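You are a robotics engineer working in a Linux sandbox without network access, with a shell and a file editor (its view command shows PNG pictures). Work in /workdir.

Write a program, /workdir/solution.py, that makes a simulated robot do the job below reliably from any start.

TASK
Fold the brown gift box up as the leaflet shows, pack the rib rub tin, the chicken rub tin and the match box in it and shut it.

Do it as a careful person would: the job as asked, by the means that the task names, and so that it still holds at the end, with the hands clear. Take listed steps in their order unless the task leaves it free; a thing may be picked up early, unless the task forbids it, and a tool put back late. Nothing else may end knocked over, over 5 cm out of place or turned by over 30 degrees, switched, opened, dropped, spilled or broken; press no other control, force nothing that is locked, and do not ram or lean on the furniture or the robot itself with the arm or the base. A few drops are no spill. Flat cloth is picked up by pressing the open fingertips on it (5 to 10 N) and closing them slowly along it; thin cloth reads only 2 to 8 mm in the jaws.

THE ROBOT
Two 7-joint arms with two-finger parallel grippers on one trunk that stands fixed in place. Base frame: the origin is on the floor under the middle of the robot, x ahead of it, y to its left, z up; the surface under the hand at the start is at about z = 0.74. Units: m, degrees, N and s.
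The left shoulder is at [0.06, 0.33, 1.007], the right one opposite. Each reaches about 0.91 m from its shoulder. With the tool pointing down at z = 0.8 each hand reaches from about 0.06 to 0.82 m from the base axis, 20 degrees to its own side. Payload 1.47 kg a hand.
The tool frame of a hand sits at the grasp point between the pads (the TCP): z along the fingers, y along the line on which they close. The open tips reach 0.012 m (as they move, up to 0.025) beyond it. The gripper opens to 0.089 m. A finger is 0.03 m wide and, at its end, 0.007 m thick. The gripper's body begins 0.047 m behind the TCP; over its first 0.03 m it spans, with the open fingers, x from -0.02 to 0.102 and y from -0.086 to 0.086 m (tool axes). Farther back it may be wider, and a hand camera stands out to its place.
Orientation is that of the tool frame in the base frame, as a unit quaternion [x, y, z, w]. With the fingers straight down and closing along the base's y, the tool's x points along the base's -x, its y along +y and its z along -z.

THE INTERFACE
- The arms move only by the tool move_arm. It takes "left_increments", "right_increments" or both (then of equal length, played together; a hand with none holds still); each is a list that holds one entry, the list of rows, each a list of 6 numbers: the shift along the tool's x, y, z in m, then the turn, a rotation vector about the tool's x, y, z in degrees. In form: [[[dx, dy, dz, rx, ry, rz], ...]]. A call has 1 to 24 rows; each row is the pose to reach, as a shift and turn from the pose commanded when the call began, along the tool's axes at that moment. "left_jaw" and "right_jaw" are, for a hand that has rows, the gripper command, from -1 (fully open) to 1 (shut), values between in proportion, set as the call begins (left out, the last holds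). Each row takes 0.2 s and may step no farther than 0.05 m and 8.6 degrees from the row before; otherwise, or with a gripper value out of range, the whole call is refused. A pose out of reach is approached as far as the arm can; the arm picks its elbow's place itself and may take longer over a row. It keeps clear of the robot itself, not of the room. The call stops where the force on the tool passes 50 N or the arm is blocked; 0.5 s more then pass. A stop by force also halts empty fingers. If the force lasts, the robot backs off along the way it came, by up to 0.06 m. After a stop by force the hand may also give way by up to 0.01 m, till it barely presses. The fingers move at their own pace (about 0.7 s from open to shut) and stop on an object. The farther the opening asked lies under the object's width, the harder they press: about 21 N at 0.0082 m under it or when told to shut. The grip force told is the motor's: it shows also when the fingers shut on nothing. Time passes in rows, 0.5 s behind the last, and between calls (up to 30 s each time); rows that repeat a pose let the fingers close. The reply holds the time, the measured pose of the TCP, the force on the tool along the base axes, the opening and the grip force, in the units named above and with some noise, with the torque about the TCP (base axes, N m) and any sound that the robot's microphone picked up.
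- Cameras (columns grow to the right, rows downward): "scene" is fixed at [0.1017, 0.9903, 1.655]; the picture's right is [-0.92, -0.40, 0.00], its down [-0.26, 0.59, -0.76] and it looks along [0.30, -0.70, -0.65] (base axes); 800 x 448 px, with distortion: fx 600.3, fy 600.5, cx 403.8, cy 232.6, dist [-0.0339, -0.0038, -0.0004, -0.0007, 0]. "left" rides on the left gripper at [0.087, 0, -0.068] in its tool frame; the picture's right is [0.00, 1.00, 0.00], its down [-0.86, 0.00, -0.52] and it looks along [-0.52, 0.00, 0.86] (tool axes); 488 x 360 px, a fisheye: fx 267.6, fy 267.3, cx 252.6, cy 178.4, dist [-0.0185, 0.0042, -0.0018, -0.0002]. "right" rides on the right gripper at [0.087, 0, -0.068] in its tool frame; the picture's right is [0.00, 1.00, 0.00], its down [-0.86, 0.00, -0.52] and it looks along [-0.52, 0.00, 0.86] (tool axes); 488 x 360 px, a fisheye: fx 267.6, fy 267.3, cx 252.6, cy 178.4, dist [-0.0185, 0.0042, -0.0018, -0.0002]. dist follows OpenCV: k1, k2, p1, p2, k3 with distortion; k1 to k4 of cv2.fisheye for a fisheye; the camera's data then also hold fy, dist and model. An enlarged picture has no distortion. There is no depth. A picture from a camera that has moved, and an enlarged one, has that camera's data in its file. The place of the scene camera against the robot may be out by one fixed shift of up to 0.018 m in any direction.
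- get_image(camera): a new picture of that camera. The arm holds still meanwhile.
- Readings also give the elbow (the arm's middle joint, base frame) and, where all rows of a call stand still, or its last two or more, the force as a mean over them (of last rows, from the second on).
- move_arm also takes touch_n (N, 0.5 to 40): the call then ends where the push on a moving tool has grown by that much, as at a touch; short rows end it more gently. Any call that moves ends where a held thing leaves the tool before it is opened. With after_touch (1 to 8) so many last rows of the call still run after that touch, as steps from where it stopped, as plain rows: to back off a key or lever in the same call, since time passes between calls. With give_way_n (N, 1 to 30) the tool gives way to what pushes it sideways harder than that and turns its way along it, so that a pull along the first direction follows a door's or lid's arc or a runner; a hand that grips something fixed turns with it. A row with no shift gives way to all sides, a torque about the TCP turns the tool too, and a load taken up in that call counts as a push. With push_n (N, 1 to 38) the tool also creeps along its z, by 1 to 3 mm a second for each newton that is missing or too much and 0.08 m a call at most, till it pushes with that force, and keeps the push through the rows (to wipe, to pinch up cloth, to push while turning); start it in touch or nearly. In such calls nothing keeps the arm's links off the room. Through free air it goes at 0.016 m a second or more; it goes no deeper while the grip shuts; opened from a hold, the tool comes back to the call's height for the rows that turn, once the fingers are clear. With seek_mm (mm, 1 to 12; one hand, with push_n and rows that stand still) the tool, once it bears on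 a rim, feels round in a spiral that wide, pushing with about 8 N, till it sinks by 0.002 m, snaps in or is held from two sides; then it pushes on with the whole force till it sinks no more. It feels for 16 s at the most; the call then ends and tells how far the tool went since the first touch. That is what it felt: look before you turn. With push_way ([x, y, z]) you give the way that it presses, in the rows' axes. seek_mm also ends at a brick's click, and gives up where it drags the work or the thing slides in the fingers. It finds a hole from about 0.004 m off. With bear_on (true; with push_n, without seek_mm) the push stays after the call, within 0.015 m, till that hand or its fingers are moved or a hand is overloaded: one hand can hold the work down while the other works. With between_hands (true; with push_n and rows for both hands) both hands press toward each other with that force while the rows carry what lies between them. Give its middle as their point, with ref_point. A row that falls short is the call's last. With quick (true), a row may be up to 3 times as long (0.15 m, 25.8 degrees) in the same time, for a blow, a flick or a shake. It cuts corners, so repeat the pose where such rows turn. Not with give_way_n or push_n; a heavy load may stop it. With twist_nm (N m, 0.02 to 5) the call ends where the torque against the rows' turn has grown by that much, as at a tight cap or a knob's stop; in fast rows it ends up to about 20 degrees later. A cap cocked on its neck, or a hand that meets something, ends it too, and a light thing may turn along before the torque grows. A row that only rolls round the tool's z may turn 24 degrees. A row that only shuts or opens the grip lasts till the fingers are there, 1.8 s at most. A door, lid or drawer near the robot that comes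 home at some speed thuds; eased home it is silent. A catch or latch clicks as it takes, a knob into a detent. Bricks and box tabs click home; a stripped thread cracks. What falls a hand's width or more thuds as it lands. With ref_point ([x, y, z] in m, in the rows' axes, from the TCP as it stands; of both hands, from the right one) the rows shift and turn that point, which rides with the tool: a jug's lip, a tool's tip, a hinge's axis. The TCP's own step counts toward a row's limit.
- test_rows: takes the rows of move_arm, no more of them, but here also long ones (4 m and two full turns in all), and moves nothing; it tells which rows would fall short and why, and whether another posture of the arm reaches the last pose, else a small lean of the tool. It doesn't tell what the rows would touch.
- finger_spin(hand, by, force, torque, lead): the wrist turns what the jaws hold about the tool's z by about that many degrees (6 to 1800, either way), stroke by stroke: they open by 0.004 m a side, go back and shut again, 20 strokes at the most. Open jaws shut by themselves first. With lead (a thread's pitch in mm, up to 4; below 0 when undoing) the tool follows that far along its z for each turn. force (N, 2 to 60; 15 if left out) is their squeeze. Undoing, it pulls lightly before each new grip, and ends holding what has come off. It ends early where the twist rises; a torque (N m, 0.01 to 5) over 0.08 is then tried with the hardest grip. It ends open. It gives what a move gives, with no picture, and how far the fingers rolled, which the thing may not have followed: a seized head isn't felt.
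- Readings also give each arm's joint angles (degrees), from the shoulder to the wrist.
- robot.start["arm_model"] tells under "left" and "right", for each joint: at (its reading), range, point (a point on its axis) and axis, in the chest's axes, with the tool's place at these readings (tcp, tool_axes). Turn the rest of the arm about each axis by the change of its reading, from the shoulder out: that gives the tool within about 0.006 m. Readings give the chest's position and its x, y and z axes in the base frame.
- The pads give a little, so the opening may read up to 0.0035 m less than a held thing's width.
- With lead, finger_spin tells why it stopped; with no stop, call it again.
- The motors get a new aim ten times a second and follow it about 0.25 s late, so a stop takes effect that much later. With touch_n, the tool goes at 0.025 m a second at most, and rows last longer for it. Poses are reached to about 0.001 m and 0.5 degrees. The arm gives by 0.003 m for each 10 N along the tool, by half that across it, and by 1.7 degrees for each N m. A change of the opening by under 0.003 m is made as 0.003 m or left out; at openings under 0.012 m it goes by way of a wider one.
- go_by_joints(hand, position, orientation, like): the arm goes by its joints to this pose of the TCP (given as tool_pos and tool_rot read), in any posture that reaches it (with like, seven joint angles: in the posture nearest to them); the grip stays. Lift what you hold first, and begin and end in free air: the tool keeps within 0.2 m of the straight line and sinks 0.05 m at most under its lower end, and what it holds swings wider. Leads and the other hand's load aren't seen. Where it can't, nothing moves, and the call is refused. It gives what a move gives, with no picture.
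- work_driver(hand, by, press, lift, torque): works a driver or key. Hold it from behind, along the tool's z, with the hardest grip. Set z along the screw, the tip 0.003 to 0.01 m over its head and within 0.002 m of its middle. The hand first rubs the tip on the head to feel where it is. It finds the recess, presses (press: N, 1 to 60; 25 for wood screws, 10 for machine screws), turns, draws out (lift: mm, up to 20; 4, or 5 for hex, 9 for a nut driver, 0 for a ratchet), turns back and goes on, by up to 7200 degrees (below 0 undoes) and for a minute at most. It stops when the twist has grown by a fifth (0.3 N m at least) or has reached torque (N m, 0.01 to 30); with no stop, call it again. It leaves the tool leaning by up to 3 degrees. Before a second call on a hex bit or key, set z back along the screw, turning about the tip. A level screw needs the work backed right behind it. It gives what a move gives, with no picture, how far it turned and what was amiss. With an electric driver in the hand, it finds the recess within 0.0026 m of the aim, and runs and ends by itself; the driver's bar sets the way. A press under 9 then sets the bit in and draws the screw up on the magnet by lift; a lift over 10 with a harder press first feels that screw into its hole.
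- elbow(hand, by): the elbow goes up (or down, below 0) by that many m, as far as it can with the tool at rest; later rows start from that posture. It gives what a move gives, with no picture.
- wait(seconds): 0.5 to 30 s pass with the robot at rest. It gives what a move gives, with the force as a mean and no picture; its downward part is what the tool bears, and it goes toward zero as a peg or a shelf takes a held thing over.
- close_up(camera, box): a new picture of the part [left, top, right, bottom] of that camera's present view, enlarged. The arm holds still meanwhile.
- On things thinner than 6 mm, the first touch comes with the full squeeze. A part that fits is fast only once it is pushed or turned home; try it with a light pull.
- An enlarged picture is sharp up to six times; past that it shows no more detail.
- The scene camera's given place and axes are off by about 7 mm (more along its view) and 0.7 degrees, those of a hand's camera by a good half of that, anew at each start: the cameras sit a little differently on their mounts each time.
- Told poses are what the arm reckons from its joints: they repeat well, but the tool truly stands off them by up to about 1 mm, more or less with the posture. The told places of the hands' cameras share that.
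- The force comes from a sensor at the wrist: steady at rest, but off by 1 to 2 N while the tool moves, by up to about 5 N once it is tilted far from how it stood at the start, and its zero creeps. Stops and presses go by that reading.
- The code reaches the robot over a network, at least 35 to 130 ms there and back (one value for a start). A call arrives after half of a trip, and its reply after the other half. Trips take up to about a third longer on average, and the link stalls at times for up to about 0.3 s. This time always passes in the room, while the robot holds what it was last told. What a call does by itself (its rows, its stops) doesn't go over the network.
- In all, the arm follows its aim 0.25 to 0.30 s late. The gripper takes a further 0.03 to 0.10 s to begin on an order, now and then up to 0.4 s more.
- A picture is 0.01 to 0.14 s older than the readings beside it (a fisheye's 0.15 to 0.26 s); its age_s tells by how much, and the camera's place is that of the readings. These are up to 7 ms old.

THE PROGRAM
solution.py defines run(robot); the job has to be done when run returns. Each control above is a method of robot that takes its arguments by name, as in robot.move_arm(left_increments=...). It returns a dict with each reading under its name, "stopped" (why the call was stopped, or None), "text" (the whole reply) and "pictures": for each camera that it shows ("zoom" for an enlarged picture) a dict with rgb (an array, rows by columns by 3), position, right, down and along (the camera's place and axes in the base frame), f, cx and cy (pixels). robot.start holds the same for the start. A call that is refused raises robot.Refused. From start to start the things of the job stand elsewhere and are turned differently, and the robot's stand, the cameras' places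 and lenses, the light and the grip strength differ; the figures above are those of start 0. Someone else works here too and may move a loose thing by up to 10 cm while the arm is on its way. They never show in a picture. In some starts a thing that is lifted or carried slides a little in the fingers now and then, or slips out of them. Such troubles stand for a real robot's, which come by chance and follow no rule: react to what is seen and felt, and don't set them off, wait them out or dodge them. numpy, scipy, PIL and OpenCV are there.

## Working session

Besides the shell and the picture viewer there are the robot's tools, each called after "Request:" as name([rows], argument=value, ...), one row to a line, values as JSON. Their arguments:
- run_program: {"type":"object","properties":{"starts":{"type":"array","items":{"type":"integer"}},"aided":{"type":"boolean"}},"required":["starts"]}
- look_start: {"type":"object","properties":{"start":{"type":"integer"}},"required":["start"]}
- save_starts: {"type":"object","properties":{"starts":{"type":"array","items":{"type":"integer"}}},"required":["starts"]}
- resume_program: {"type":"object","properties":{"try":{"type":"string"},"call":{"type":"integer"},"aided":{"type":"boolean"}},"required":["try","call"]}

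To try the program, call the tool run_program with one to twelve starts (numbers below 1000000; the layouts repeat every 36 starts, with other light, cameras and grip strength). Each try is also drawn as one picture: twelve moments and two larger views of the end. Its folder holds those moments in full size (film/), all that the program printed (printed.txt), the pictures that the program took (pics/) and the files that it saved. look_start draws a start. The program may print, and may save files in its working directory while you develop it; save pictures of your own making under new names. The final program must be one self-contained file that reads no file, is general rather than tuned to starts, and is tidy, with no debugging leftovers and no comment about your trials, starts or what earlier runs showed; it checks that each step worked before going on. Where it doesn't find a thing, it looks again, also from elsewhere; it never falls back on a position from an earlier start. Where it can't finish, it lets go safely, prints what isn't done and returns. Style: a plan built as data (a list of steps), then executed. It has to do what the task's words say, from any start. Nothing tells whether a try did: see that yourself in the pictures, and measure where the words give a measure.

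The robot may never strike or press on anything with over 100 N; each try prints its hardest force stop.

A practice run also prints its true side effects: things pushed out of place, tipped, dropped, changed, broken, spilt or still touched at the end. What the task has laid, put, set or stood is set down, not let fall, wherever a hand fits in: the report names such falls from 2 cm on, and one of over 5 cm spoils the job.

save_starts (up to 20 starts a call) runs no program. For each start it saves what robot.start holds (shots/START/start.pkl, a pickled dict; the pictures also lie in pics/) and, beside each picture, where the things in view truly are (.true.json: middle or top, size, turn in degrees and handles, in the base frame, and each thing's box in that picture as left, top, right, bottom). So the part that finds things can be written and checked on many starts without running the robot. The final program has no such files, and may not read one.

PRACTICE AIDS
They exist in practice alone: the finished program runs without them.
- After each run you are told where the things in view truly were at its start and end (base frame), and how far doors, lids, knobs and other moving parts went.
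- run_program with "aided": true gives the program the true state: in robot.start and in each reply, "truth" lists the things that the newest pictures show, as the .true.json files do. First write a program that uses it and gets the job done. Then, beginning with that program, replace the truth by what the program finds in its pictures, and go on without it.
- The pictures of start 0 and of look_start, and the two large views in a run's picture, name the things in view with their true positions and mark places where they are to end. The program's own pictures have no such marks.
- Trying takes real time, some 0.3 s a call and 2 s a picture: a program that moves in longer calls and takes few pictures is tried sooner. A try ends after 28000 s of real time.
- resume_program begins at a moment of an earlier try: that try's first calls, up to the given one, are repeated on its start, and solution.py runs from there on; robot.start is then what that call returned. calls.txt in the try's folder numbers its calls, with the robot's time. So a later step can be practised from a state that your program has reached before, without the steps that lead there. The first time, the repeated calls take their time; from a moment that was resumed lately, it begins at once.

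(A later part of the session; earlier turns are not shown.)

```bash
cd /workdir; cat dev/lib2.py dev/model.py dev/j2.py
```

```text
import json
import numpy as np, cv2
from scipy.spatial.transform import Rotation as Rot
np.set_printoptions(precision=3, suppress=True, linewidth=200)
UP=np.array([0,0,1.0]); HANDS=('left','right'); SIDE={'left':-1,'right':1}; OTHER={'left':'right','right':'left'}
def unit(v):
    v=np.asarray(v,float); return v/np.linalg.norm(v)
def rz(a): return Rot.from_euler('z',a,degrees=True).as_matrix()
def rot(axis,a): return Rot.from_rotvec(unit(axis)*np.radians(a)).as_matrix()
def sin(a): return np.sin(np.radians(a))
def cos(a): return np.cos(np.radians(a))
def wrap(a): return (a+180)%360-180
def frame(z,x):
    z=unit(z); x=np.asarray(x,float); x=unit(x-z*(x@z)); return np.column_stack([x,np.cross(z,x),z])
def tipz(opening):
    s=np.clip((opening/2-0.009)/0.055,-1,1)
    return 0.055*np.sqrt(1-s*s)-0.0299
def jaw(opening): return float(np.clip(1-2*opening/0.0889,-1,1))
def tip(p,R,opening=0.0,off=(0,0,0)):
    return (np.asarray(p)-R@(np.array([0,0,tipz(opening)])+np.array(off)/1000),R)
def back(pose,d): return (pose[0]-pose[1][:,2]*d,pose[1])
def shifted(pose,v): return (pose[0]+np.asarray(v),pose[1])
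def raised(pose,z): return (np.r_[pose[0][:2],max(z,pose[0][2])],pose[1])
def turned(pose,point,axis,a):
    Q=rot(axis,a); return (point+Q@(pose[0]-point),Q@pose[1])
def down(az): return frame(-UP,[cos(az),sin(az),0])
def between(a,b,t):
    return (a[0]+(b[0]-a[0])*t,a[1]@Rot.from_rotvec(Rot.from_matrix(a[1].T@b[1]).as_rotvec()*t).as_matrix())
def apart(a,b): return np.degrees(Rot.from_matrix(a[1].T@b[1]).magnitude())
def steps(a,b,d): return np.linspace(a,b,int(np.ceil(abs(b-a)/d))+1)[1:]
def keyed(keys,counts):
    return [np.array(a,float)+(np.array(b)-a)*t for a,b,k in zip(keys,keys[1:],counts) for t in np.linspace(0,1,k+1)[1:]]
class Rig:
    def __init__(s,robot):
        s.robot=robot; s.dry=type(robot).__name__=='Dry'; s.r=robot.start; s.cmd={h:s.meas(h) for h in HANDS}; s.verbose=0; s.tr={}; s.calls=0; s.unsure=set(HANDS)
        s.log=open('log.jsonl','w'); s.note(s.r,'start')
    def note(s,r,tag='',rows=None):
        for t in r.get('truth',[]) or []: s.tr[t['name'].replace('brown gift box ','')]=t
        s.now=[t['name'].replace('brown gift box ','') for t in r.get('truth',[]) or []]
        d={k:(np.asarray(v).tolist() if not isinstance(v,(str,type(None))) else v) for k,v in r.items() if k.startswith(('left_','right_','time','stopped','text'))}
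        s.log.write(json.dumps(dict(tag=tag,r=d,truth=r.get('truth'),rows=rows))+'\n'); s.log.flush()
    def meas(s,h): return np.array(s.r[h+'_tool_pos']),Rot.from_quat(s.r[h+'_tool_rot']).as_matrix()
    def force(s,h): return np.array(s.r.get(h+'_mean force',s.r[h+'_contact_force']))
    def rows(s,h,poses):
        p0,R0=s.cmd[h]
        return [[[float(v) for v in np.r_[R0.T@(p-p0),Rot.from_matrix(R0.T@R).as_rotvec(degrees=True)]] for p,R in poses]]
    def dense(s,ways,step,turn):
        n=max(len(w) for w in ways.values()); out={h:[] for h in ways}; last={h:s.cmd[h] for h in ways}
        for i in range(n):
            nxt={h:w[min(i,len(w)-1)] for h,w in ways.items()}
            k=int(np.ceil(max([1]+[max(np.linalg.norm(nxt[h][0]-last[h][0])/step,apart(last[h],nxt[h])/turn)-1e-6 for h in ways])))
            for h in ways: out[h]+=[between(last[h],nxt[h],j/k) for j in range(1,k+1)]
            last=nxt
        return out
    def tell(s,h,want,tag,force=False):
        p,R=s.meas(h); err=(p-want[0])*1000
        if force or s.verbose or s.r['stopped'] or apart((p,R),want)>3:
            print(f"#{s.calls}[{tag}] {h[0]} e={np.round(err,0)} {apart((p,R),want):.1f} F={np.round(s.force(h),0)} o={s.r[h+'_opening']*1000:.1f} {np.round(s.r[h+'_joint angles']).astype(int) if s.r['stopped'] or force else ''}{(s.r['stopped'] or '')[8:85]}")
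    def move(s,ways,step=0.045,turn=8.4,jaws={},tag='',free=False,**kw):
        """free: the move ends in free air, so the commanded pose may be read off the measured one."""
        d=s.dense(ways,step,turn); way=kw.pop('push_way',None); first=True; s.robot_tag(tag)
        while d and len(next(iter(d.values()))):
            a=dict(kw); part={h:d[h][:24] for h in d}
            for h in d:
                a[h+'_increments']=s.rows(h,part[h])
                if h in jaws and first: a[h+'_jaw']=jaw(jaws[h])
                if way is not None: a['push_way']=[float(v) for v in s.cmd[h][1].T@unit(way)]
            s.r=s.robot.move_arm(**a); s.calls+=1; first=False
            s.note(s.r,tag,{h:[[p.tolist(),Rot.from_matrix(R).as_quat().tolist()] for p,R in part[h]] for h in d})
            for h in d:
                s.cmd[h]=want=part[h][-1]; p,R=s.meas(h)
                if s.r['stopped']: s.cmd[h]=(p,R); s.unsure.add(h)
                elif 'push_n' in kw:
                    w=unit(way); s.cmd[h]=shifted(want,w*((p-want[0])@w-s.force(h)@w*4.5e-4)); s.unsure.add(h)
                elif free and h in s.unsure and len(d[h])<=24:
                    s.cmd[h]=(p,R); s.unsure.discard(h)
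                s.tell(h,want,tag,np.linalg.norm(p-want[0])>0.006 and 'push_n' not in kw)
            extra=[l for l in s.r['text'].split('\n') if l and not l.startswith(('left_','right_','time','chest','left joints','right joints','stops so','stopped in'))]
            if extra: print('   >>',s.calls,tag,str(extra)[:200])
            if s.r['stopped'] and not (free and 'left the tool' in s.r['stopped']): break
            if s.r['stopped']:
                k=int(s.r['stopped'].split()[3]); d=s.dense({h:d[h][min(k,len(d[h]))-1:] for h in d},step*1.01,turn*1.01)
            else: d={h:d[h][24:] for h in d}
        return s.r
    def robot_tag(s,tag):
        if s.dry: s.robot.tag=tag
    def go(s,h,pose,like,tag='go'):
        s.robot_tag(tag)
        s.r=s.robot.go_by_joints(hand=h,position=[float(v) for v in pose[0]],orientation=[float(v) for v in Rot.from_matrix(pose[1]).as_quat()],like=[float(v) for v in like])
        s.calls+=1; s.note(s.r,tag); s.cmd[h]=pose; s.unsure.discard(h); s.tell(h,pose,tag,np.linalg.norm(s.meas(h)[0]-pose[0])>0.003)
    def grip(s,**jaws): return s.move({h:[s.cmd[h]] for h in jaws},jaws=jaws,tag='grip')
    def wait(s,t): s.r=s.robot.wait(seconds=t); s.calls+=1; s.note(s.r,'wait')
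    def pic(s,cam='scene'):
        r=s.robot.get_image(camera=cam); s.calls+=1; s.note(r,'pic'); return r['pictures'][cam]
    def zoom(s,box,cam='scene'):
        if s.dry: return
        r=s.robot.close_up(camera=cam,box=[int(v) for v in box]); s.calls+=1; s.note(r,'pic'); return r['pictures']['zoom']
    def angles(s,tag=''):
        if 'brown gift box' not in s.tr: return
        b=s.tr['brown gift box']; short=lambda n:''.join(w[0] for w in n.split())
        print(f'#{s.calls} t={s.r["time"]:.0f}',tag,*([b['centre'],b['yaw'],b['tilt']] if 'brown gift box' in s.now else []),' '.join(f"{short(n)}={t['now']:.0f}" for n,t in sorted(s.tr.items()) if 'now' in t and n in s.now and abs(t['now'])>1.5))
# Blank in its own frame (mm): x to the right, y towards the lid, z up. Creases lie at half the card's thickness.
CARD=2.8
def mirrored(half): return half+[(-x,y) for x,y in reversed(half)]
def panels():
    P={'floor':(None,None,None,mirrored([(108.2,-66.5),(108.2,66.5)]))}
    P['front']=('floor',(0,-66.5),(-1,0),mirrored([(0,-129.5),(7,-132.5),(10,-139.5),(104.8,-139.5),(104.8,-66.5)]))
    P['back']=('floor',(0,66.5),(1,0),mirrored([(104.8,66.5),(104.8,139.7)]))
    P['lid']=('back',(0,139.7),(1,0),mirrored([(97,139.7),(97,269)]))
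    P['flap']=('lid',(0,269),(1,0),mirrored([(92,269),(92,315),(89.3,325.5),(82,332.8),(72,335.5)]))
    for side,s in SIDE.items():
        put=lambda pts,e=1:[(s*x,e*y) for x,y in pts]
        for wall,e in (('front',-1),('back',1)):
            P[f'{side} {wall} ear']=(wall,(s*104.8,0),(0,-s),put([(104.8,68.5),(165.5,68.5),(165.5,122),(142,134),(104.8,137)],e))
        P[f'{side} outer']=('floor',(s*108.2,0),(0,-s),put([(108.2,-66.5),(181.3,-66.5),(181.3,66.5),(108.2,66.5)]))
        P[f'{side} top']=(f'{side} outer',(s*181.3,0),(0,-s),put([(181.3,-63),(188.1,-63),(188.1,63),(181.3,63)]))
        P[f'{side} inner']=(f'{side} top',(s*188.1,0),(0,-s),put([(188.1,-63),(260,-61),(260,-48),(263,-46),(263,-24),(260,-22),(260,22),(263,24),(263,46),(260,48),(260,61),(188.1,63)]))
        P[f'{side} wing']=('lid',(s*97,0),(0,-s),put([(97,141),(112,143),(128,150),(143,163),(154,179),(159,195),(159,237),(97,262)]))
    return P
PANELS=panels()
class Blank:
    """Pose of the floor (R, c) and the angle of every crease."""
    def __init__(s,c,R,angles=None): s.c=np.array(c,float); s.R=R; s.a=dict(angles or {})
    def bent(s,**a): return Blank(s.c,s.R,{**s.a,**{k.replace('_',' '):v for k,v in a.items()}})
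    def with_(s,a): return Blank(s.c,s.R,{**s.a,**a})
    def moved(s,v): return Blank(s.c+v,s.R,s.a)
    def swung(s,point,axis,a):
        Q=rot(s.R@np.array(axis,float),a); p=s.P(*point); return Blank(p+Q@(s.c-p),Q@s.R,s.a)
    def frame(s,name):
        if name=='floor': return s.R,s.c
        parent,at,axis,_=PANELS[name]; R,c=s.frame(parent)
        Q=rot([*axis,0],s.a.get(name,0)); p=np.array([*at,CARD/2])/1000
        return R@Q,c+R@(p-Q@p)
    def P(s,x,y,z=CARD/2,on='floor'):
        R,c=s.frame(on); return c+R@np.array([x,y,z])/1000
    def V(s,x,y,z,on='floor'): return s.frame(on)[0]@np.array([x,y,z],float)
    def pinch(s,on,x,y,inward,camera,opening=0.003):
        """Fingertips at (x, y) of a panel, pointing along `inward` in its plane."""
        return tip(s.P(x,y,on=on),frame(s.V(*inward,0,on),s.V(*camera,0,on)),opening)
    @property
    def yaw(s): return np.degrees(np.arctan2(s.R[1,0],s.R[0,0]))
def flat(c,yaw,z=0.74,angles=None): return Blank([c[0],c[1],z],rz(yaw),angles)
TRUE={'front':'front wall','back':'back wall','lid':'lid','flap':'tuck flap'}
for _s in HANDS:
    TRUE.update({f'{_s} front ear':f'{_s} front ear',f'{_s} back ear':f'{_s} back ear',f'{_s} outer':f'{_s} outer wall',f'{_s} top':f'{_s} wall top',f'{_s} inner':f'{_s} inner wall',f'{_s} wing':f'{_s} lid wing'})
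def truebox(g):
    b=g.tr['brown gift box']; yaw=b['yaw']
    for a,c in (('left inner wall','right inner wall'),('left outer wall','right outer wall')):
        if a in g.now and c in g.now:
            d=np.array(g.tr[c]['pivot'])-g.tr[a]['pivot']; yaw=np.degrees(np.arctan2(d[1],d[0])); break
    return flat(b['centre'],yaw,angles={k:g.tr[v]['now'] for k,v in TRUE.items() if v in g.tr})
SLANT={'front':40,'back':25}; TABLE=0.74; HOLD=72; SWING=20
def lowest(B): return min(B.P(x,y,0,on=n)[2] for n,v in PANELS.items() for x,y in v[3])
def grounded(B): return B.moved(UP*(TABLE-lowest(B)))
def holding(B,h): return B.pinch('front',SIDE[h]*HOLD,-111.5,(0,1),(-SIDE[h],0))
LIKE={'drag':(15,0,15,125,0,55,30),'hook':(35,0,35,150,-60,35,30),'hold':(30,0,20,135,-20,35,-30),'wing':(-20,30,10,110,70,80,120),'back ear':(-20,30,10,110,70,80,120),'front ear':(-20,10,10,130,70,80,0),
      'side':(0,10,0,130,50,60,20),'home':(0,-20,0,130,0,70,90)}
class Job:
    def __init__(s,robot):
        s.g=Rig(robot); s.edge=0.315; s.B=flat([0.487,-0.042],-94); s.still=True; s.work=0.55
    def observe(s,tag=''):
        g=s.g
        if 'brown gift box' in g.now:
            T=truebox(g); s.B=Blank(T.c,T.R,{**s.B.a,**{k:v for k,v in T.a.items() if TRUE[k] in g.now}})
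        g.angles(tag); return s.B
    def shot(s): s.g.zoom([290,110,550,300])
    def stroke(s,shift,turn):
        g=s.g; m=s.B.P(0,30,0)
        def pair(t,z):
            u=rz(turn*(t-0.5))@np.array([0,1.,0]); c=m+shift*t+UP*z
            return {h:tip(c-SIDE[h]*0.11*u,rot([1,0,0],SIDE[h]*15)@down(0)) for h in HANDS}
        ways=lambda L:{h:[w[h] for w in L] for h in HANDS}
        g.move(ways([pair(0,0.05)]),jaws=dict(left=0,right=0),tag='above',free=True)
        g.move(ways([pair(0,0.007)]),step=0.025,tag='near')
        g.move(ways([pair(0,0.007)]*5),push_n=8,push_way=-UP,tag='press')
        dz={h:g.cmd[h][0]-pair(0,0.007)[h][0] for h in HANDS}
        n=int(np.clip(np.ceil((np.linalg.norm(shift)+0.11*abs(np.radians(turn)))/0.008),2,24))
        g.move(ways([{h:shifted(w,dz[h]) for h,w in pair(t,0.007).items()} for t in np.linspace(0,1,n+1)[1:]]),push_n=8,push_way=-UP,tag='drag')
        g.move(ways([pair(1,0.05)]),step=0.02,tag='up',free=True)
    def drag(s):
        goal=flat([s.edge+0.1095,np.interp(s.edge,[0.2,0.38],[0.12,0.06])],-90)
        for h in HANDS: s.g.go(h,(np.array([0.45,-0.2*SIDE[h],0.95]),down(0)),LIKE['drag'],'drag')
        for i in range(8):
            B=s.observe('drag')
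            turn=wrap(goal.yaw-B.yaw); shift=goal.P(0,30,0)-B.P(0,30,0)
            if abs(turn)<2 and abs(shift[0])<0.005 and abs(shift[1])<0.015: return
            s.stroke(shift/0.78,np.clip(turn/0.52,-64,64)); s.B=goal
    def front_wall(s):
        g=s.g; B=s.B; opening=0.058
        W=lambda a:holding(B.bent(front=a),'right')
        R=W(57)[1]; near=-np.sign(R[:,1]@B.V(0,1,0))
        hook=lambda y,z:tip(B.P(HOLD,y,z),R,opening,(0,near*opening*500,0))
        press=lambda z:tip(B.P(-50,25,z),rot([1,0,0],-15)@rot([0,1,0],10)@down(0))
        g.move({'left':[press(60),press(10)],'right':[raised(g.cmd['right'],0.88)]},tag='to floor')
        g.move({'left':[press(10)]*8},push_n=20,push_way=-UP,bear_on=True,tag='hold')
        g.go('right',shifted(hook(-141,-22),B.V(0,0.04,0.13)),LIKE['hook'],'hook')
        g.move({'right':[hook(-141,30),hook(-141,-22)]},step=0.03,jaws=dict(right=opening),tag='hook')
        s.still=False
        g.move({'right':[hook(-126,-22),hook(-122,-5),hook(-117,10),W(57)]},step=0.007,tag='lift'); g.angles('lifted')
        g.grip(right=0); g.angles('pinched')
        g.move({'left':[back(g.cmd['left'],0.08),(np.array([0.45,0.32,0.98]),down(0))]},tag='away',free=True)
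        g.move({'right':[shifted(W(a),-UP*0.002*min(1,(a-57)/30)) for a in [*steps(57,143,7),143,143]]},tag='fold front'); g.tell('right',g.cmd['right'],'max',True); g.angles('max')
        g.move({'right':[W(a) for a in steps(143,72,8)]},tag='unfold')
        g.grip(right=0.02); s.B=B.bent(front=72); s.still=True; s.observe('front')
        g.move({'right':[holding(s.B,'right')]},free=True,tag='reseat'); g.grip(right=0)
    def back_wall(s):
        g=s.g; B=s.B; goal=flat([s.work,0],-90); rest=B.a['front']; first=0.5
        via=[np.clip(0.44,s.edge+0.09,s.edge+0.16),B.c[1]]
        def state(roll,back,lid,front,go):
            F=flat([np.interp(go,[0,0.5,1],[B.c[i],via[i],goal.c[i]]) for i in (0,1)],B.yaw+(goal.yaw-B.yaw)*go,angles=dict(front=rest+front,back=back,lid=lid))
            return grounded(F.swung((0,-66.5,0),(0,1,0),roll))
        wing=lambda S:S.pinch('left wing',-132,210,(1,0),(0,-1))
        K0=(13,0,0,0,first); H=state(*K0); s.still=False
        g.move({'right':[holding(state(*k),'right') for k in keyed([(0,)*5,K0],[6])]},tag='lift blank'); g.angles('lifted'); s.B=H; s.still=True
        g.go('left',shifted(back(wing(H),0.08),UP*0.10),LIKE['wing'],'wing')
        g.move({'left':[back(wing(H),0.06),wing(H)]},step=0.025,jaws=dict(left=0.05),tag='onto wing'); g.grip(left=0); g.angles('wing')
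        for keys,n in (([K0,(11,15,6,6,first),(0,50,4,6,first),(0,85,0,0,1)],[4,7,8]),([(0,85,0,0,1),(0,138,-9,-14,1)],[9])):
            L=[state(*k) for k in keyed(keys,n)]; s.still=False
            g.move({'left':[wing(S) for S in L],'right':[holding(S,'right') for S in L]},tag='fold back'); g.angles()
            s.B=L[-1]; s.still=True
        s.B=s.B.bent(front=rest)
    def crease_back(s):
        g=s.g; B=s.B; rest=B.a['front']
        wing=lambda a,way:B.bent(back=a,lid=way-a).pinch('left wing',-132,210,(1,0),(0,-1))
        R=rot(B.V(1,0,0),-15)@frame(-UP,B.V(-1,0,0))
        press=lambda a,gap=0:tip(B.bent(back=a).P(50,66.5+48,-gap-6.3*abs(sin(165-a)),'back'),R)
        s.still=False
        g.move({'right':[holding(B.bent(front=rest-8),'right')]},tag='ease')
        g.grip(right=0.025); P=back(g.cmd['right'],0.05); s.B=B.bent(front=rest-4,back=130,lid=0); s.still=True
        g.move({'right':[P,shifted(P,B.V(0.17,0,0.0)),shifted(press(112),B.V(0.17,0.01,0.10)),shifted(press(112),B.V(0,0.02,0.05)),press(112)]},jaws=dict(right=0.025),tag='round',free=True)
        g.grip(right=0); s.still=False; g.verbose=1; W=g.cmd['left']
        g.move({'right':[press(a) for a in (120,128,134)]},tag='meet'); g.angles('met')
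        g.grip(left=0.07); g.move({'left':[back(W,0.06)]},tag='off'); g.angles('off'); s.shot()
        g.move({'right':[press(a) for a in (144,152,160,168,174,179,179,179)]},tag='crease'); g.angles('creased'); s.shot()
        g.move({'right':[press(a) for a in (170,158,146,134)]},tag='release'); g.angles('released'); s.shot()
        g.move({'left':[wing(132,128)]},tag='on'); g.grip(left=0); g.angles('on')
        g.move({'right':[press(120),press(108),shifted(press(108),B.V(0,0.02,0.05)),shifted(press(112),B.V(0.19,0.03,0.10))]},tag='leave',free=True); g.angles('left it'); s.B=B.bent(back=130,lid=0); s.still=True
        g.move({'right':[shifted(back(holding(B,'right'),0.08),B.V(0.17,0,0))]},tag='return')
        g.move({'left':[wing(a,a-6) for a in steps(132,90,7)]},tag='unfold'); g.angles('unfolded'); g.verbose=0; s.B=B.bent(back=90,lid=-6)
        g.grip(left=0.05)
        g.move({'left':[back(g.cmd['left'],0.08)]},free=True,tag='off wing'); P=holding(s.observe('back'),'right'); s.shot()
        g.move({'right':[back(P,0.08),P]},jaws=dict(right=0.03),tag='onto hold'); g.grip(right=0); s.observe('held')
    def ear(s,h,wall):
        g=s.g; B=s.B; k=SIDE[h]; e=1 if wall=='back' else -1; on=f'{h} {wall} ear'; slant=SLANT[wall]
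        def at(f,gap=0,v=24):
            yaw=np.interp(f,[90,140],[0,YAW[wall]])
            R=rot(B.V(0,e,0,wall),k*yaw*e*SG)@frame(B.V(-k*cos(slant),-e*sin(slant),0,wall),B.V(0,e*ROLL[wall],1,wall))
            S=B.with_({on:f}); n=np.abs(R.T@S.V(0,0,1,on))
            return tip(S.P(k*(104.8+42-8*sin(f)),e*(66.5+v),-(16*n[0]+6.3*n[1]+gap),on),R)
        start=at(0,10,38)
        g.go(h,shifted(back(start,0.07),UP*0.11),LIKE[wall+' ear'],wall+' ear')
        g.move({h:[back(start,0.06),start]},jaws={h:0},tag='to ear',free=True)
        s.still=False
        g.move({h:[at(0,0,32)]+[at(f) for f in [*np.linspace(15,178,12),178]]},tag='ear'); g.tell(h,g.cmd[h],'ear',True); g.angles('ear in'); s.B=B.with_({on:178}); s.still=True
        if g.dry: g.move({h:[g.cmd[h]]},tag='check')
        s.B=B.with_({on:88}); s.still=False
        g.move({h:[at(f,4) for f in np.linspace(178,70,7)[1:]]+[shifted(back(at(70,4),0.07),UP*0.05),shifted(back(at(70,4),0.09),UP*0.1)]},tag='ear back'); s.still=True; s.observe('ear')
    def let_go(s,h):
        g=s.g; g.grip(**{h:0.03}); P=back(g.cmd[h],0.07); g.move({h:[P,shifted(P,[0,-SIDE[h]*0.2,0.06])]},free=True,tag='let go')
    def take_hold(s,h):
        g=s.g; P=holding(s.observe('free'),h)
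        g.go(h,shifted(back(P,0.1),[0,-SIDE[h]*0.1,0.04]),LIKE['hold'],'hold')
        g.move({h:[back(P,0.06),P]},jaws={h:0.03},step=0.03,tag='onto hold',free=True); g.grip(**{h:0}); s.observe('held')
    def carried(s,h,S):
        Q=S.R@s.B.R.T; p,R=s.g.cmd[h]; return (S.c+Q@(p-s.B.c),Q@R)
    def clamp_ears(s,h):
        g=s.g; k=SIDE[h]; o=OTHER[h]; B=s.B
        g.move({o:[holding(B.bent(front=a),o) for a in steps(B.a['front'],90,7)]},tag='upright'); s.B=B=B.bent(front=90)
        corner=B.R.T@(B.with_({f'{h} back ear':90}).P(k*165.5,68.5,on=f'{h} back ear')-B.c)*1000; y=(corner[1]-5.8)/2+1.5
        R=rot(B.V(1,0,0),1)@frame(-UP,B.V(0,-1,0)); at=lambda x,y,z:tip(B.P(k*x,y,z),R,0.003)
        g.go(h,at(115,y-10,170),LIKE['clamp'],'clamp')
        g.move({h:[at(115,y,90),at(113,y,corner[2]+2)]},jaws={h:0.055},step=0.03,tag='over ears',free=True)
        g.move({h:[at(104.8,y,corner[2]+2)]*3},jaws={h:0},tag='pinch ears'); g.angles('pinched'); s.shot(); g.verbose=1; s.still=False
        g.move({h:[at(104.8,y/2,corner[2]/2+4),at(104.8,0,5),at(104.8,0,5)]},step=0.006,tag='down'); g.angles('down')
        z=(g.meas(h)[0]-at(104.8,0,5)[0])[2]*1000
        g.move({h:[at(104.8,0,5-z)]*2},tag='down'); g.angles('down')
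        g.move({h:[at(104.8,0,6)]*2},tag='ease'); g.angles('eased'); g.verbose=0
        s.B=B.with_({'back':90,f'{h} back ear':90,f'{h} front ear':90}); s.still=True; s.shot()
    def finger(s,h,X,z,lean,opening=0.0,y=-42):
        """The inner finger's pad edge at (X, z)."""
        B=s.B; k=SIDE[h]
        R=rot(B.V(0,1,0),k*lean)@rot(B.V(1,0,0),TILT)@frame(-UP,B.V(0,CAM,0))
        inward=np.sign(R[:,1]@B.V(-k,0,0))
        return tip(B.P(k*X,y,z+2.5),R,opening,(0,inward*opening*500,0))
    def swing(s,h,yaw):
        B=s.B; L=[B.swung((0,0,0),(0,0,1),a) for a in steps(0,yaw-B.yaw,7)]; s.still=False
        s.g.move({h:[s.carried(h,S) for S in L]},tag='swing'); s.B=L[-1]; s.still=True; s.observe('swung')
    def raise_side(s,h):
        g=s.g; k=SIDE[h]; o=OTHER[h]
        if SWING: s.swing(o,-90+k*SWING)
        B=s.B; F=lambda *a:s.finger(h,*a)
        rolled=lambda a:B.swung((-k*108.2,0,0),(0,1,0),-k*a).with_({f'{o} outer':B.a.get(f'{o} outer',0) if B.a.get(f'{o} outer',0)>45 else a})
        H={a:s.carried(o,rolled(a)) for a in (0,5,11)}
        start=F(238,12,50); outside=shifted(start,B.V(k*0.06,0,0.004))
        g.go(h,shifted(outside,UP*0.13),LIKE['side'],'side')
        s.B=rolled(11); g.move({h:[between(g.cmd[h],outside,0.5),outside],o:[H[5],H[11]]},jaws={h:0},tag='roll',free=True); g.angles('rolled')
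        g.move({h:[start]},step=0.02,tag='under'); s.B=B; s.still=False
        arc=[F(108.2+r*cos(a)+10*sin(a),1.4+r*sin(a)-14*cos(a),l) for a,r,l in keyed([(12,130,50),(92,118,35)],[11])]
        g.move({h:[start]*2+arc,o:[H[5],H[0]]},tag='raise'); g.angles('raised')
    def roll_side(s,h):
        g=s.g; F=lambda *a:s.finger(h,*a); B=s.B; s.still=False
        g.move({h:[F(92,120,33,0.06),F(73,104,30,0.06),F(62,79,30,0.06),F(64,58,20,0.06),F(66,45,12,0.06)]},step=0.012,jaws={h:0.06},tag='over'); g.angles('over')
        g.move({h:[F(74,36,5,0.04),F(74,8,0,0.04)]},step=0.01,jaws={h:0.04},tag='deep'); g.angles('deep')
        for o in (0.03,0.02):
            g.move({h:[F(111-o*1000,8,0,o)]},jaws={h:o},tag='squeeze',free=True); g.angles(o)
        g.move({h:[F(100,8,0,0.0096)]*3},jaws={h:0},tag='clamp'); g.tell(h,g.cmd[h],'clamp',True); g.angles('clamp')
        s.B=B.with_({f'{h} outer':90,f'{h} top':90,f'{h} inner':90,f'{h} front ear':90,f'{h} back ear':90}); s.still=True
    def seat(s,h):
        g=s.g; F=lambda *a:s.finger(h,*a); g.verbose=1
        g.move({h:[F(70,14,0,0.07)]},jaws={h:0.07},tag='open',free=True); g.angles('open')
        g.move({h:[F(70,14,0,0.07)]*8},push_n=15,push_way=-UP,tag='seat'); g.angles('seat'); print('   tcp z',g.meas(h)[0][2]-0.74)
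        g.move({h:[F(70,35,0,0.07)]},tag='up',free=True); g.angles('seated'); g.verbose=0
    def hold_side(s,h):
        g=s.g; g.move({h:[s.finger(h,100,32,0,0.0096,-30)]*2},jaws={h:0},tag='hold side'); s.observe('holding')
    def unclamp(s,h):
        g=s.g; g.grip(**{h:0.03}); P=back(g.cmd[h],0.1); g.move({h:[P,shifted(P,[0,-SIDE[h]*0.1,0.04])]},free=True,tag='let go'); s.observe('unclamped')
def part1(j):
    j.drag(); j.front_wall(); j.back_wall(); j.crease_back(); j.ear('left','back'); j.ear('left','front'); part2(j)
def part2(j):
    j.clamp_ears('left'); j.let_go('right'); part3(j)
def part3(j):
    j.ear('right','front'); j.ear('right','back'); j.raise_side('right'); j.roll_side('right')
TILT=3; CAM=1; SWING=0; LIKE['clamp']=(-15,12,42,115,-10,55,-145); SLANT['front']=30
ROLL={'front':0,'back':0.3}; YAW={'front':4,'back':17}; SG=-1; SLANT['front']=35
```

```bash
cd /workdir; cat dev/j3.py dev/dry.py dev/clear.py dev/arm.py; cat dev/off1.py; cat solution.py | tail -40
```

```text
ITEMS={'match box':('left',0.046,-30,-67),'rib rub tin':('right',0.054,26,63),'chicken rub tin':('right',0.054,-4,-4)}
LIKE.update(pick=(0,0,0,120,0,60,-60),put=(-15,12,42,115,-10,55,-145),flap=(10,-10,10,90,0,90,-150),lid=(-25,45,22,96,72,83,46),tuck=(10,0,10,100,0,70,120),stop=(-20,30,10,100,70,80,-60))
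def pack(s,name):
    g=s.g; h,width,x0,x1=ITEMS[name]; B=s.B; k=SIDE[h]; t=g.tr[name]; c=np.r_[t['centre'][:2],TABLE]
    az=k*90+((t['yaw']-k*90+90)%180-90); R=down(az); over=width+0.024; hz=0.006
    lean=rot([0,1,0],-3); grasp=lambda z:tip(c+R[:,0]*0.012+UP*z,R@lean,width)
    g.go(h,grasp(0.1),LIKE['pick'],'pick')
    g.move({h:[grasp(0.04),grasp(hz)]},jaws={h:over},step=0.03,tag='onto item',free=True); g.grip(**{h:0}); g.tell(h,g.cmd[h],'gripped',True)
    g.move({h:[grasp(0.115)]},tag='lift')
    R=frame(-UP,B.V(0,-1,0))@lean; at=lambda x,z,o=width:tip(B.P(x,-8,z),R,o)
    g.move({h:[at(k*230,115),at(x0,110),at(x0,30)]},tag='in'); g.move({h:[at(x0,4)]},step=0.006,touch_n=4,tag='set'); 
    g.move({h:[g.cmd[h]]},jaws={h:width+0.005},tag='release',free=True); g.move({h:[at(x0,30)]},tag='up',free=True)
    if x1!=x0:
        side=np.sign(x1); off=side*(width*500+12.3)
        g.move({h:[at(x0-off-side*5,30,0)]*2},jaws={h:0},tag='beside'); g.move({h:[at(x0-off-side*5,6,0),at(x1-off,6,0),at(x1-off-side*4,20,0)]},step=0.01,tag='slide')
    g.move({h:[at(-k*0,120),at(k*150,140)]},tag='out'); t=g.tr[name]; print(name,np.round(B.R.T@(t['centre']-B.c)*1000),t['yaw'],name in g.now)
def hold_flap(s,h):
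    g=s.g; B=s.B; P=B.pinch('flap',-SIDE[h]*10,272,(0,-1),(0,0)) if 0 else tip(B.P(-SIDE[h]*10,270,on='flap'),frame(B.V(0,-1,0,'flap'),B.V(SIDE[h],0,0)),0.003)
    g.go(h,shifted(back(P,0.09),B.V(SIDE[h]*0.15,-0.05,0)),LIKE['tuck'],'flap'); g.move({h:[back(P,0.085),P]},jaws={h:0.06},step=0.03,tag='onto flap',free=True); g.grip(**{h:0}); g.angles('flap held')
def wing_pose(s,h,w,gap=0,opening=0.085,y=208):
    B=s.B; k=SIDE[h]; on=f'{h} wing'; S=B.with_({on:w}); R=frame(B.V(-k,0,0,'lid'),B.V(0,-1,0,'lid'))
    front=np.sign(R[:,1]@B.V(0,0,1,'lid'))
    return tip(S.P(k*(97+42),y,-(1.4+3.2*abs(cos(w))+gap)+1.4,on),R,opening,(0,front*(opening*500+3.2),0))
def fold_wing(s,h):
    g=s.g; B=s.B; k=SIDE[h]; W=lambda *a:wing_pose(s,h,*a); start=W(0,14)
    g.go(h,shifted(back(start,0.11),UP*0.03+B.V(0,-0.05,0)),LIKE['lid'],'lid'); g.move({h:[back(start,0.04),start]},jaws={h:0.085},tag='behind wing',free=True); s.still=False
    g.move({h:[W(w) for w in np.linspace(0,125,10)]},tag='wing'); g.angles('wing pushed')
    P=tip(B.P(k*62,208,CARD,'lid'),g.cmd[h][1],0.006)
    g.move({h:[P]*4},jaws={h:0},tag='flatten'); g.tell(h,P,'flat',True); g.angles('wing flat'); s.B=B.with_({f'{h} wing':178}); s.still=True
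def free_wing(s,h):
    g=s.g; W=lambda *a:wing_pose(s,h,*a); s.still=False
    g.move({h:[g.cmd[h]]*3+[W(w,3) for w in (120,105,90,75)]+[back(W(75,3),0.05)]},jaws={h:0.085},tag='off wing',free=True); s.B=s.B.with_({f'{h} wing':90}); s.still=True; g.angles('wing free')
def flap_pose(s,h,lid,f,d,gap=0,opening=0.085):
    B=s.B; S=B.bent(lid=lid,flap=f); R=frame(-UP,B.V(SIDE[h],0,0)); front=np.sign(R[:,1]@B.V(0,-1,0)); n=abs(R[:,1]@S.V(0,0,1,'flap'))
    return tip(S.P(TUCKX,269+d,-(3.2*n+gap),'flap'),R,opening,(0,front*(opening*500+3.2),0))
TUCKX=-15
def crease_flap(s,h):
    g=s.g; B=s.B; k=SIDE[h]; R=rot(B.V(0,1,0),k*20)@frame(-UP,B.V(k,0,0))
    def F(f,d,gap=0):
        S=B.bent(flap=f); n=np.abs(R.T@S.V(0,0,1,'flap')); return tip(S.P(k*40,269+d,-(16*n[0]+6.3*n[1]+gap),'flap'),R)
    g.go(h,shifted(F(0,48,16),B.V(k*0.15,0,0.04)),LIKE['tuck'],'tuck'); g.move({h:[shifted(F(0,48,16),UP*0.04),F(0,48,16)]},jaws={h:0},tag='behind flap',free=True); s.still=False
    g.move({h:[F(f,np.interp(f,[0,60,120],[48,42,38])) for f in np.linspace(0,120,11)]},tag='flap'); g.angles('flap pushed')
    g.move({h:[F(f,38,2) for f in (105,90,75,60,45)]+[shifted(F(45,38,2),B.V(0,-0.02,0.03))]},tag='flap back'); s.B=s.B.bent(flap=62); s.still=True; g.angles('flap rests')
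def tuck(s,h):
    g=s.g; o=OTHER[h]; k=SIDE[o]; B=s.B; F=lambda *a:flap_pose(s,h,*a)
    R=frame(B.V(-k*0.7,-0.45,-0.55),B.V(0,1,0)); stop=tip(B.P(TUCKX,66.5+1.4+15,62),R)
    g.go(o,shifted(stop,B.V(k*0.12,0.03,0.05)),LIKE['stop'],'stop'); g.move({o:[shifted(stop,B.V(0,0.015,0)),stop]},jaws={o:0},tag='backstop',free=True); g.move({h:[F(3,62,36,25)]},jaws={h:0.085},tag='over flap'); s.still=False; g.verbose=1
    for keys,n in (([(3,62,36),(25,85,36)],[5]),([(25,85,36),(45,108,35)],[5]),([(45,108,35),(60,116,34)],[4]),([(60,116,34),(70,108,34)],[3])):
        g.move({h:[F(*a) for a in keyed(keys,n)]},tag='tuck'); g.angles('tuck'); s.B=B.bent(lid=keys[1][0],flap=keys[1][1]); s.still=True
        if g.dry: g.move({h:[g.cmd[h]]},tag='check')
        s.still=False
    s.shot(); R=g.cmd[h][1]; front=np.sign(R[:,1]@B.V(0,-1,0)); at=lambda y,z:tip(B.P(TUCKX,y,z),R,0.085,(0,front*42.5,0))
    g.move({h:[at(-66,86),at(-73,82),at(-73,79)]},step=0.005,tag='lid down'); g.angles('lid down')
    g.move({h:[at(-73,120)],o:[shifted(stop,B.V(0,0.02,0)),shifted(stop,B.V(k*0.14,0.03,0.06))]},tag='up'); g.angles('free'); s.shot()
    P=lambda z:tip(B.P(0,-45,z),R)
    g.move({h:[P(120),P(120),P(95)]},jaws={h:0},tag='over lid'); g.move({h:[P(70)]},step=0.005,touch_n=8,tag='press'); g.angles('pressed')
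    g.move({h:[P(160)]},tag='up',free=True); g.wait(2); g.angles('end'); s.shot()
def shut(j):
    hold_flap(j,'left'); fold_wing(j,'right'); j.g.grip(left=0.04); j.g.move({'left':[back(j.g.cmd['left'],0.09),shifted(back(j.g.cmd['left'],0.09),[0,0.2,0])]},free=True,tag='off flap')
    fold_wing(j,'left'); free_wing(j,'left'); crease_flap(j,'left'); free_wing(j,'right'); j.observe(); tuck(j,'left')
"""Kinematic stand-in for the robot: postures and clearances of a plan."""
import sys,os
src=open('/workdir/dev/clear.py').read().split('\n',1)[1]
exec(src); exec(open('/workdir/dev/arm.py').read())
def links(h,q):
    (p,R),ax,pt=fk(h,q,True)
    return [('upper',pt[1],pt[2],0.06),('fore',pt[3],pt[4],0.055),('j6',pt[4],pt[4]+(p-R[:,2]*0.247-pt[4]),0.05),('hand',p-R[:,2]*0.25,p-R[:,2]*0.11,0.047)]
def seg(a,b,c,d):
    t=np.linspace(0,1,9)[:,None]; P=a+(b-a)*t; cd=d-c; u=np.clip((P-c)@cd/max(cd@cd,1e-9),0,1)[:,None]
    return np.linalg.norm(P-c-u*cd,axis=1).min()
def margin(h,q):
    m=np.minimum(q-LO,HI-q); m[3]=min(m[3],160-q[3]+10); return m.min(),int(m.argmin())+1
class Dry:
    dry=True
    class Refused(Exception): pass
    def __init__(s,q=None,show=8):
        s.q=q or {h:np.array([27,-3,3,119,0,64,-150.]) for h in HANDS}; s.o={h:0.0889 for h in HANDS}; s.t=0; s.tag=''; s.job=None; s.show=show; s.runs=[]; s.cur={}; s.quiet=False
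        s.start=s.reply()
    def reply(s):
        r=dict(stopped=None,text='',time=s.t)
        for h in HANDS:
            p,R=fk(h,s.q[h]); r.update({h+'_tool_pos':p,h+'_tool_rot':Rot.from_matrix(R).as_quat(),h+'_contact_force':np.zeros(3),h+'_opening':max(s.o[h],0.003),h+'_joint angles':s.q[h].copy()})
        return r
    def check(s,res,B=None):
        L={h:links(h,s.q[h]) for h in HANDS}
        def put(k,d): res[k]=min(res.get(k,1e9),d)
        for n,a,b,r in L['left']:
            for m,c,d,r2 in L['right']: put(f'l:{n}~r:{m}',(seg(a,b,c,d)-r-r2)*1000-10)
        for h in HANDS:
            for n,a,b,r in L[h]:
                put(f'{h[0]}:{n}~table',(min(a[2],b[2])-r-0.74)*1000-10); put(f'{h[0]}:{n}~y',(0.66-max(abs(a[1]),abs(b[1]))-r)*1000)
                if B is not None and n!='hand':
                    for pn in ('lid','flap','left wing','right wing'):
                        Rr,c=B.frame(pn); w=SAMP[pn][::7]@Rr.T+c; ab=b-a; u=np.clip((w-a)@ab/(ab@ab),0,1)[:,None]
                        put(f'{h[0]}:{n}~{pn}',(np.linalg.norm(w-a-u*ab,axis=1).min()-r)*1000)
        for d,(a,b) in clear(B,{h:(fk(h,s.q[h]),s.o[h]) for h in HANDS},s.show):
            if 'tip' not in a or b=='table' or ':' in b: put(a+'~'+b,d)
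    def report(s,hs,worst,res):
        if s.quiet: return
        print(f'{s.t:5.0f} {s.tag:12s}',' '.join(f'{h[0]}{np.round(s.q[h]).astype(int).tolist()}'+(f' !J{worst[h][1]}:{worst[h][0]:.0f}' if worst[h][0]<15 else '') for h in hs),' '.join(f'{k}={d:.0f}' for k,d in sorted(res.items(),key=lambda e:e[1])[:5] if d<s.show))
    def move_arm(s,**k):
        hs=[h for h in HANDS if h+'_increments' in k]; base={h:fk(h,s.q[h]) for h in hs}; worst={h:(999,0) for h in hs}; res={}
        for h in hs:
            if h+'_jaw' in k: s.o[h]=(1-k[h+'_jaw'])/2*0.0889
        n=len(k[hs[0]+'_increments'][0]); assert 1<=n<=24
        for i in range(n):
            for h in hs:
                row=np.array(k[h+'_increments'][0][i]); p,R=base[h]; pose=(p+R@row[:3],R@Rot.from_rotvec(row[3:],degrees=True).as_matrix())
                now=fk(h,s.q[h]); assert np.linalg.norm(now[0]-pose[0])<=0.0501*(3 if k.get('quick') else 1) and apart(now,pose)<=8.61*(3 if k.get('quick') else 1),(s.tag,h,i)
                s.q[h]=track(h,track(h,s.q[h],between(now,pose,0.5),its=2),pose,its=4); worst[h]=min(worst[h],margin(h,s.q[h]))
                if h in s.cur: s.cur[h][-1].append(pose)
            if not s.quiet and (i%3==2 or i==n-1): s.check(res,s.job.B if s.job and getattr(s.job,'still',True) else None)
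        s.t+=0.2*n+0.6
        if s.tag!='grip': s.report(hs,worst,res)
        return s.reply()
    def go_by_joints(s,hand,position,orientation,like):
        h=hand; pose=(np.array(position),Rot.from_quat(orientation).as_matrix()); q0=s.q[h].copy(); q=nearest(h,pose,like); res={}
        for t in np.linspace(0,1,10)[1:]:
            s.q[h]=q0+(q-q0)*t
            if not s.quiet: s.check(res,s.job.B if s.job else None)
        s.t+=0.7+np.abs(q-q0).max()/50; s.report([h],{h:margin(h,q)},res)
        s.cur[h]=(s.tag,h,q.copy(),[pose]); s.runs.append(s.cur[h]); return s.reply()
    def wait(s,seconds): s.t+=seconds; return s.reply()
def swivels(h,q):
    """Postures that share the tool pose of q."""
    pose=fk(h,q); out=[]
    for sg in (1,-1):
        c=q.copy(); last=None
        for i in range(22):
            n=np.linalg.svd(jac(h,c)[1])[2][-1]
            n=n*(np.sign(n@last) if last is not None else sg); last=n; c=track(h,c+n*14,pose,its=3)
            if margin(h,c)[0]<0: break
            out.append(c)
    return [q]+out
def best(runs,tags):
    for tag,h,q,poses in runs:
        if tag not in tags: continue
        rows=[]
        for c in swivels(h,q):
            x=c.copy(); w=(999,0); ey=[]; ez=[]
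            for P in poses:
                x=track(h,x,P,its=4); w=min(w,margin(h,x)); e=fk(h,x,True)[2][3]; ey.append(e[1]*-SIDE[h]); ez.append(e[2])
            rows.append((w,c,x,min(ey),max(ey),min(ez)))
        print(tag,h)
        for w,c,x,a,b,z in sorted(rows,key=lambda r:-r[0][0])[:12:2]: print(f'   J{w[1]}:{w[0]:.0f}',np.round(c).astype(int).tolist(),'->',np.round(x).astype(int).tolist(),f'elbow y {a:.2f}..{b:.2f} z>{z:.2f}')
exec(open('/workdir/dev/lib1.py').read()); exec(open('/workdir/dev/model.py').read())
def _samples(poly,d=5):
    poly=np.array(poly,float); pts=[]
    for a,b in zip(poly,np.roll(poly,-1,0)):
        n=int(np.linalg.norm(b-a)/2.5)+1; pts+=[a+(b-a)*t for t in np.arange(n)/n]
    c=poly.astype(np.float32)
    pts+=[(x,y) for x in np.arange(poly[:,0].min(),poly[:,0].max(),d) for y in np.arange(poly[:,1].min(),poly[:,1].max(),d) if cv2.pointPolygonTest(c,(float(x),float(y)),False)>0]
    p=np.array(pts); return np.c_[p,np.full(len(p),1.4)]/1000
SAMP={n:_samples(v[3]) for n,v in PANELS.items()}
def parts(o):
    o=o*1000; zt=tipz(o/1000)*1000; L=[]
    for s,nm in ((1,'+'),(-1,'-')):
        L.append(('tip'+nm,'b',(0,s*(o/2+3.15),zt-21),(16,3.15,21)))
        L.append(('tip'+nm,'b',(0,s*(o/2+9.3),zt-26),(8.5,3,18)))
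        L.append(('link','c',(0,s*(o/2+8),zt-44),(0,s*(o/2+26),zt-61),7.5))
        L.append(('link','c',(0,s*(o/2+28),zt-63),(0,s*(o/2+31),zt-80),9))
        L.append(('link','c',(0,s*(o/2+31),zt-80),(0,s*35,-91),9))
        for x in (-9,9): L.append(('link','c',(x,s*(o/2+11),zt-46),(x,s*20,-76),6))
    L+=[('body','b',(0,0,-56),(22,30,9)),('body','b',(0,0,-80),(30,45,15)),('body','b',(0,0,-122),(37,52,28)),('block','b',(-48,0,-125),(12,25,25)),
        ('cam','c',(90,0,-76),(90,0,-76),24),('cam','c',(37,0,-130),(87,0,-78),7),('wrist','c',(0,0,-190),(0,0,-250),47)]
    return L
def sdf(part,q):
    if part[1]=='b':
        d=np.abs(q-part[2])-part[3]; return np.linalg.norm(np.maximum(d,0),axis=1)+np.minimum(d.max(1),0)
    a,b=np.array(part[2],float),np.array(part[3],float); ab=b-a; t=np.clip((q-a)@ab/max(ab@ab,1e-9),0,1)
    return np.linalg.norm(q-a-t[:,None]*ab,axis=1)-part[4]
_S=np.array([v for v in np.ndindex(3,3,3)],float)-1
def skin(o):
    out=[]
    for p in parts(o):
        if p[1]=='b': out.append((p[0],np.array(p[2])+_S*p[3]))
        else:
            u=_S[np.abs(_S).sum(1)>0]; u=u/np.linalg.norm(u,axis=1)[:,None]
            out.append((p[0],np.vstack([np.array(p[2])+(np.array(p[3])-p[2])*t+u*p[4] for t in (0,.5,1)])))
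    return out
def clear(B,hands,show=12):
    """hands: {name:(pose,opening)} -> sorted list of (mm, what)"""
    res={}
    W={n:(lambda R,c:SAMP[n]@R.T+c)(*B.frame(n)) for n in PANELS} if B else {}
    def put(k,d): res[k]=min(res.get(k,1e9),d)
    for h,((p,R),o) in hands.items():
        for n,w in W.items():
            q=(w-p)@R*1000
            if np.linalg.norm(q-[0,0,-100],axis=1).min()>230: continue
            for part in parts(o): put((h[0]+':'+part[0],n),sdf(part,q).min()-1.4)
        for nm,q in skin(o):
            w=q/1000@R.T+p; put((h[0]+':'+nm,'table'),(w[:,2].min()-0.74)*1000)
            for h2,((p2,R2),o2) in hands.items():
                if h2>h:
                    for part in parts(o2): put((h[0]+':'+nm,h2[0]+':'+part[0]),sdf(part,(w-p2)@R2*1000).min())
    return sorted((d,k) for k,d in res.items() if d<show)
def say(tag,B,hands,show=12,skip=()):
    print(tag,'; '.join(f'{a}~{b} {d:.0f}' for d,(a,b) in clear(B,hands,show) if not any(s[0] in a and s[1] in b for s in skip)))
import pickle
_M=pickle.load(open('/workdir/shots/12/start.pkl','rb'))['arm_model']
CHEST=np.array([0,0,1.007])
def fk(h,q,full=False):
    m=_M[h]; R=np.eye(3); t=np.zeros(3); ax=[]; pt=[]
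    for a,p,d in zip(m['axis'],m['point'],np.array(q)-m['at']):
        a=np.array(a); p=np.array(p); ax.append(R@a); pt.append(R@p+t+CHEST)
        Q=rot(a,d); t=t+R@(p-Q@p); R=R@Q
    pose=(R@np.array(m['tcp'])+t+CHEST,R@np.array(m['tool_axes']).T)
    return (pose,np.array(ax),np.array(pt)) if full else pose
LO,HI=np.array(_M['left']['range']).T
def jac(h,q):
    (p,R),ax,pt=fk(h,q,True); return (p,R),np.vstack([np.cross(ax,p-pt).T,ax.T])
def track(h,q,pose,pull=None,k=0.0,its=6):
    q=np.array(q,float)
    for i in range(its):
        (p,R),J=jac(h,q); e=np.r_[pose[0]-p,Rot.from_matrix(pose[1]@R.T).as_rotvec()]
        Jp=J.T@np.linalg.inv(J@J.T+1e-6*np.eye(6)); d=np.degrees(Jp@e)
        if pull is not None and (i==0 or its>6): d+=(np.eye(7)-Jp@J)@(k*(pull-q))
        q+=d*min(1,15/max(np.abs(d).max(),1e-9))
    return q
def nearest(h,pose,like):
    q=track(h,like,pose,np.array(like,float),0.3,60); q=track(h,q,pose)
    return q
import sys,json,glob,time
for f in ('p1_base','p2_model','p3_see'): exec(open(f'/workdir/src/{f}.py').read())
np.set_printoptions(precision=1,suppress=True,linewidth=200)
def loadpic(p):
    d={k:(np.array(v) if isinstance(v,list) else v) for k,v in json.load(open(p[:-4]+'.json')).items()}; d['rgb']=np.ascontiguousarray(cv2.imread(p)[...,::-1]); return d
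def truth(n):
    T={}
    for c in ('scene','left','right'):
        d=json.load(open(f'/workdir/shots/{n}/pics/000_{c}.true.json'))
        for t in (d if isinstance(d,list) else d['things']): T[t['name']]=t
    return T
def trueblank(T):
    P=[];Q=[]
    for k,t in T.items():
        nm=k.replace('brown gift box ','')
        nm={'front wall':'front','back wall':'back','tuck flap':'flap'}.get(nm,nm.replace(' outer wall',' outer').replace(' inner wall',' inner').replace(' wall top',' top').replace(' lid wing',' wing'))
        if nm in BLANK.plates and 'pivot' in t and nm.endswith(('outer','inner','top','front','back','lid','flap')): P.append(BLANK.plates[nm].crease[:2]); Q.append(t['pivot'][:2])
    P.append([0,0]);Q.append(T['brown gift box']['centre'][:2]); P=np.array(P);Q=np.array(Q); a=P-P.mean(0); b=Q-Q.mean(0)
    yaw=np.degrees(np.arctan2((a[:,0]*b[:,1]-a[:,1]*b[:,0]).sum(),(a*b).sum())); c=Q.mean(0)-rot(UP,yaw)[:2,:2]@P.mean(0)
    return BLANK.laid(c,yaw)
def survey(n):
    M={h:np.zeros(6) for h in HANDS}
    return [View(p.split('_')[-1][:-4],loadpic(p),M[p.split('_')[-1][:-4]]) for p in sorted(glob.glob(f'/workdir/runs/033_start{n}/pics/*t.png'))[2:]],M
if __name__=='__main__':
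  for n in [int(a) for a in sys.argv[1:]] or [0,2,3,10,18,19,23,28,29,30,33,34]:
    t0=time.time(); V,M=survey(n); T=truth(n); TB=trueblank(T); e0=find_edge(V); G=find_blank(V,e0); t1=time.time()
    F=fit(V,G,'card',calibrate=True); t2=time.time(); e=find_edge(V)
    err=lambda B:np.r_[(B.c-TB.c)[:2]*1000,wrap(B.yaw-TB.yaw)]
    print(n,f'edge {e:.4f} guess',err(G),'fit',err(F.thing),F.found,F.wrong,*[np.r_[M[h][:3]*1000,np.degrees(M[h][3:])] for h in HANDS],end=' ')
    for k in ITEMS:
        I=find_item(V,k,GRID[...,0]>e); print(np.r_[(I.c-T[k]['centre'])[:2]*1000,wrap(I.yaw-T[k]['yaw'],180)] if I else None,end=' ')
    print(f'{t1-t0:.1f} {t2-t1:.1f} {time.time()-t2:.1f}s')
    return P
PANELS=panels()
class Blank:
    """Pose of the floor (R, c) and the angle of every crease."""
    def __init__(s,c,R,angles=None): s.c=np.array(c,float); s.R=R; s.a=dict(angles or {})
    def bent(s,**a): return Blank(s.c,s.R,{**s.a,**{k.replace('_',' '):v for k,v in a.items()}})
    def with_(s,a): return Blank(s.c,s.R,{**s.a,**a})
    def moved(s,v): return Blank(s.c+v,s.R,s.a)
    def swung(s,point,axis,a):
        Q=rot(s.R@np.array(axis,float),a); p=s.P(*point); return Blank(p+Q@(s.c-p),Q@s.R,s.a)
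    def frame(s,name):
        if name=='floor': return s.R,s.c
        parent,at,axis,_=PANELS[name]; R,c=s.frame(parent)
        Q=rot([*axis,0],s.a.get(name,0)); p=np.array([*at,CARD/2])/1000
        return R@Q,c+R@(p-Q@p)
    def P(s,x,y,z=CARD/2,on='floor'):
        R,c=s.frame(on); return c+R@np.array([x,y,z])/1000
    def V(s,x,y,z,on='floor'): return s.frame(on)[0]@np.array([x,y,z],float)
    def pinch(s,on,x,y,inward,camera,opening=0.003):
        """Fingertips at (x, y) of a panel, pointing along `inward` in its plane."""
        return tip(s.P(x,y,on=on),frame(s.V(*inward,0,on),s.V(*camera,0,on)),opening)
    @property
    def yaw(s): return np.degrees(np.arctan2(s.R[1,0],s.R[0,0]))
def flat(c,yaw,z=0.74,angles=None): return Blank([c[0],c[1],z],rz(yaw),angles)
TRUE={'front':'front wall','back':'back wall','lid':'lid','flap':'tuck flap'}
for _s in HANDS:
    TRUE.update({f'{_s} front ear':f'{_s} front ear',f'{_s} back ear':f'{_s} back ear',f'{_s} outer':f'{_s} outer wall',f'{_s} top':f'{_s} wall top',f'{_s} inner':f'{_s} inner wall',f'{_s} wing':f'{_s} lid wing'})
def truebox(g):
    b=g.tr['brown gift box']; yaw=b['yaw']
    for a,c in (('left inner wall','right inner wall'),('left outer wall','right outer wall')):
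        if a in g.now and c in g.now:
            d=np.array(g.tr[c]['pivot'])-g.tr[a]['pivot']; yaw=np.degrees(np.arctan2(d[1],d[0])); break
    return flat(b['centre'],yaw,angles={k:g.tr[v]['now'] for k,v in TRUE.items() if v in g.tr})
def run(robot):
    g=Rig(robot); at=lambda h,az:(np.array([0.47,-SIDE[h]*0.2,1.08]),down(az))
    g.move({h:[at(h,180)] for h in HANDS},tag='out',free=True)
    for h in HANDS: g.go(h,at(h,180),(0,-20,0,110,0,70,-150))
    for i in range(4):
        if i: g.move({h:[at(h,180-SIDE[h]*(90*(i-1)+a)) for a in (22.5,45,67.5,90)] for h in HANDS},turn=23,tag='roll')
        for h in HANDS: g.pic(h); print(h,np.round(g.r[h+'_joint angles']))
```

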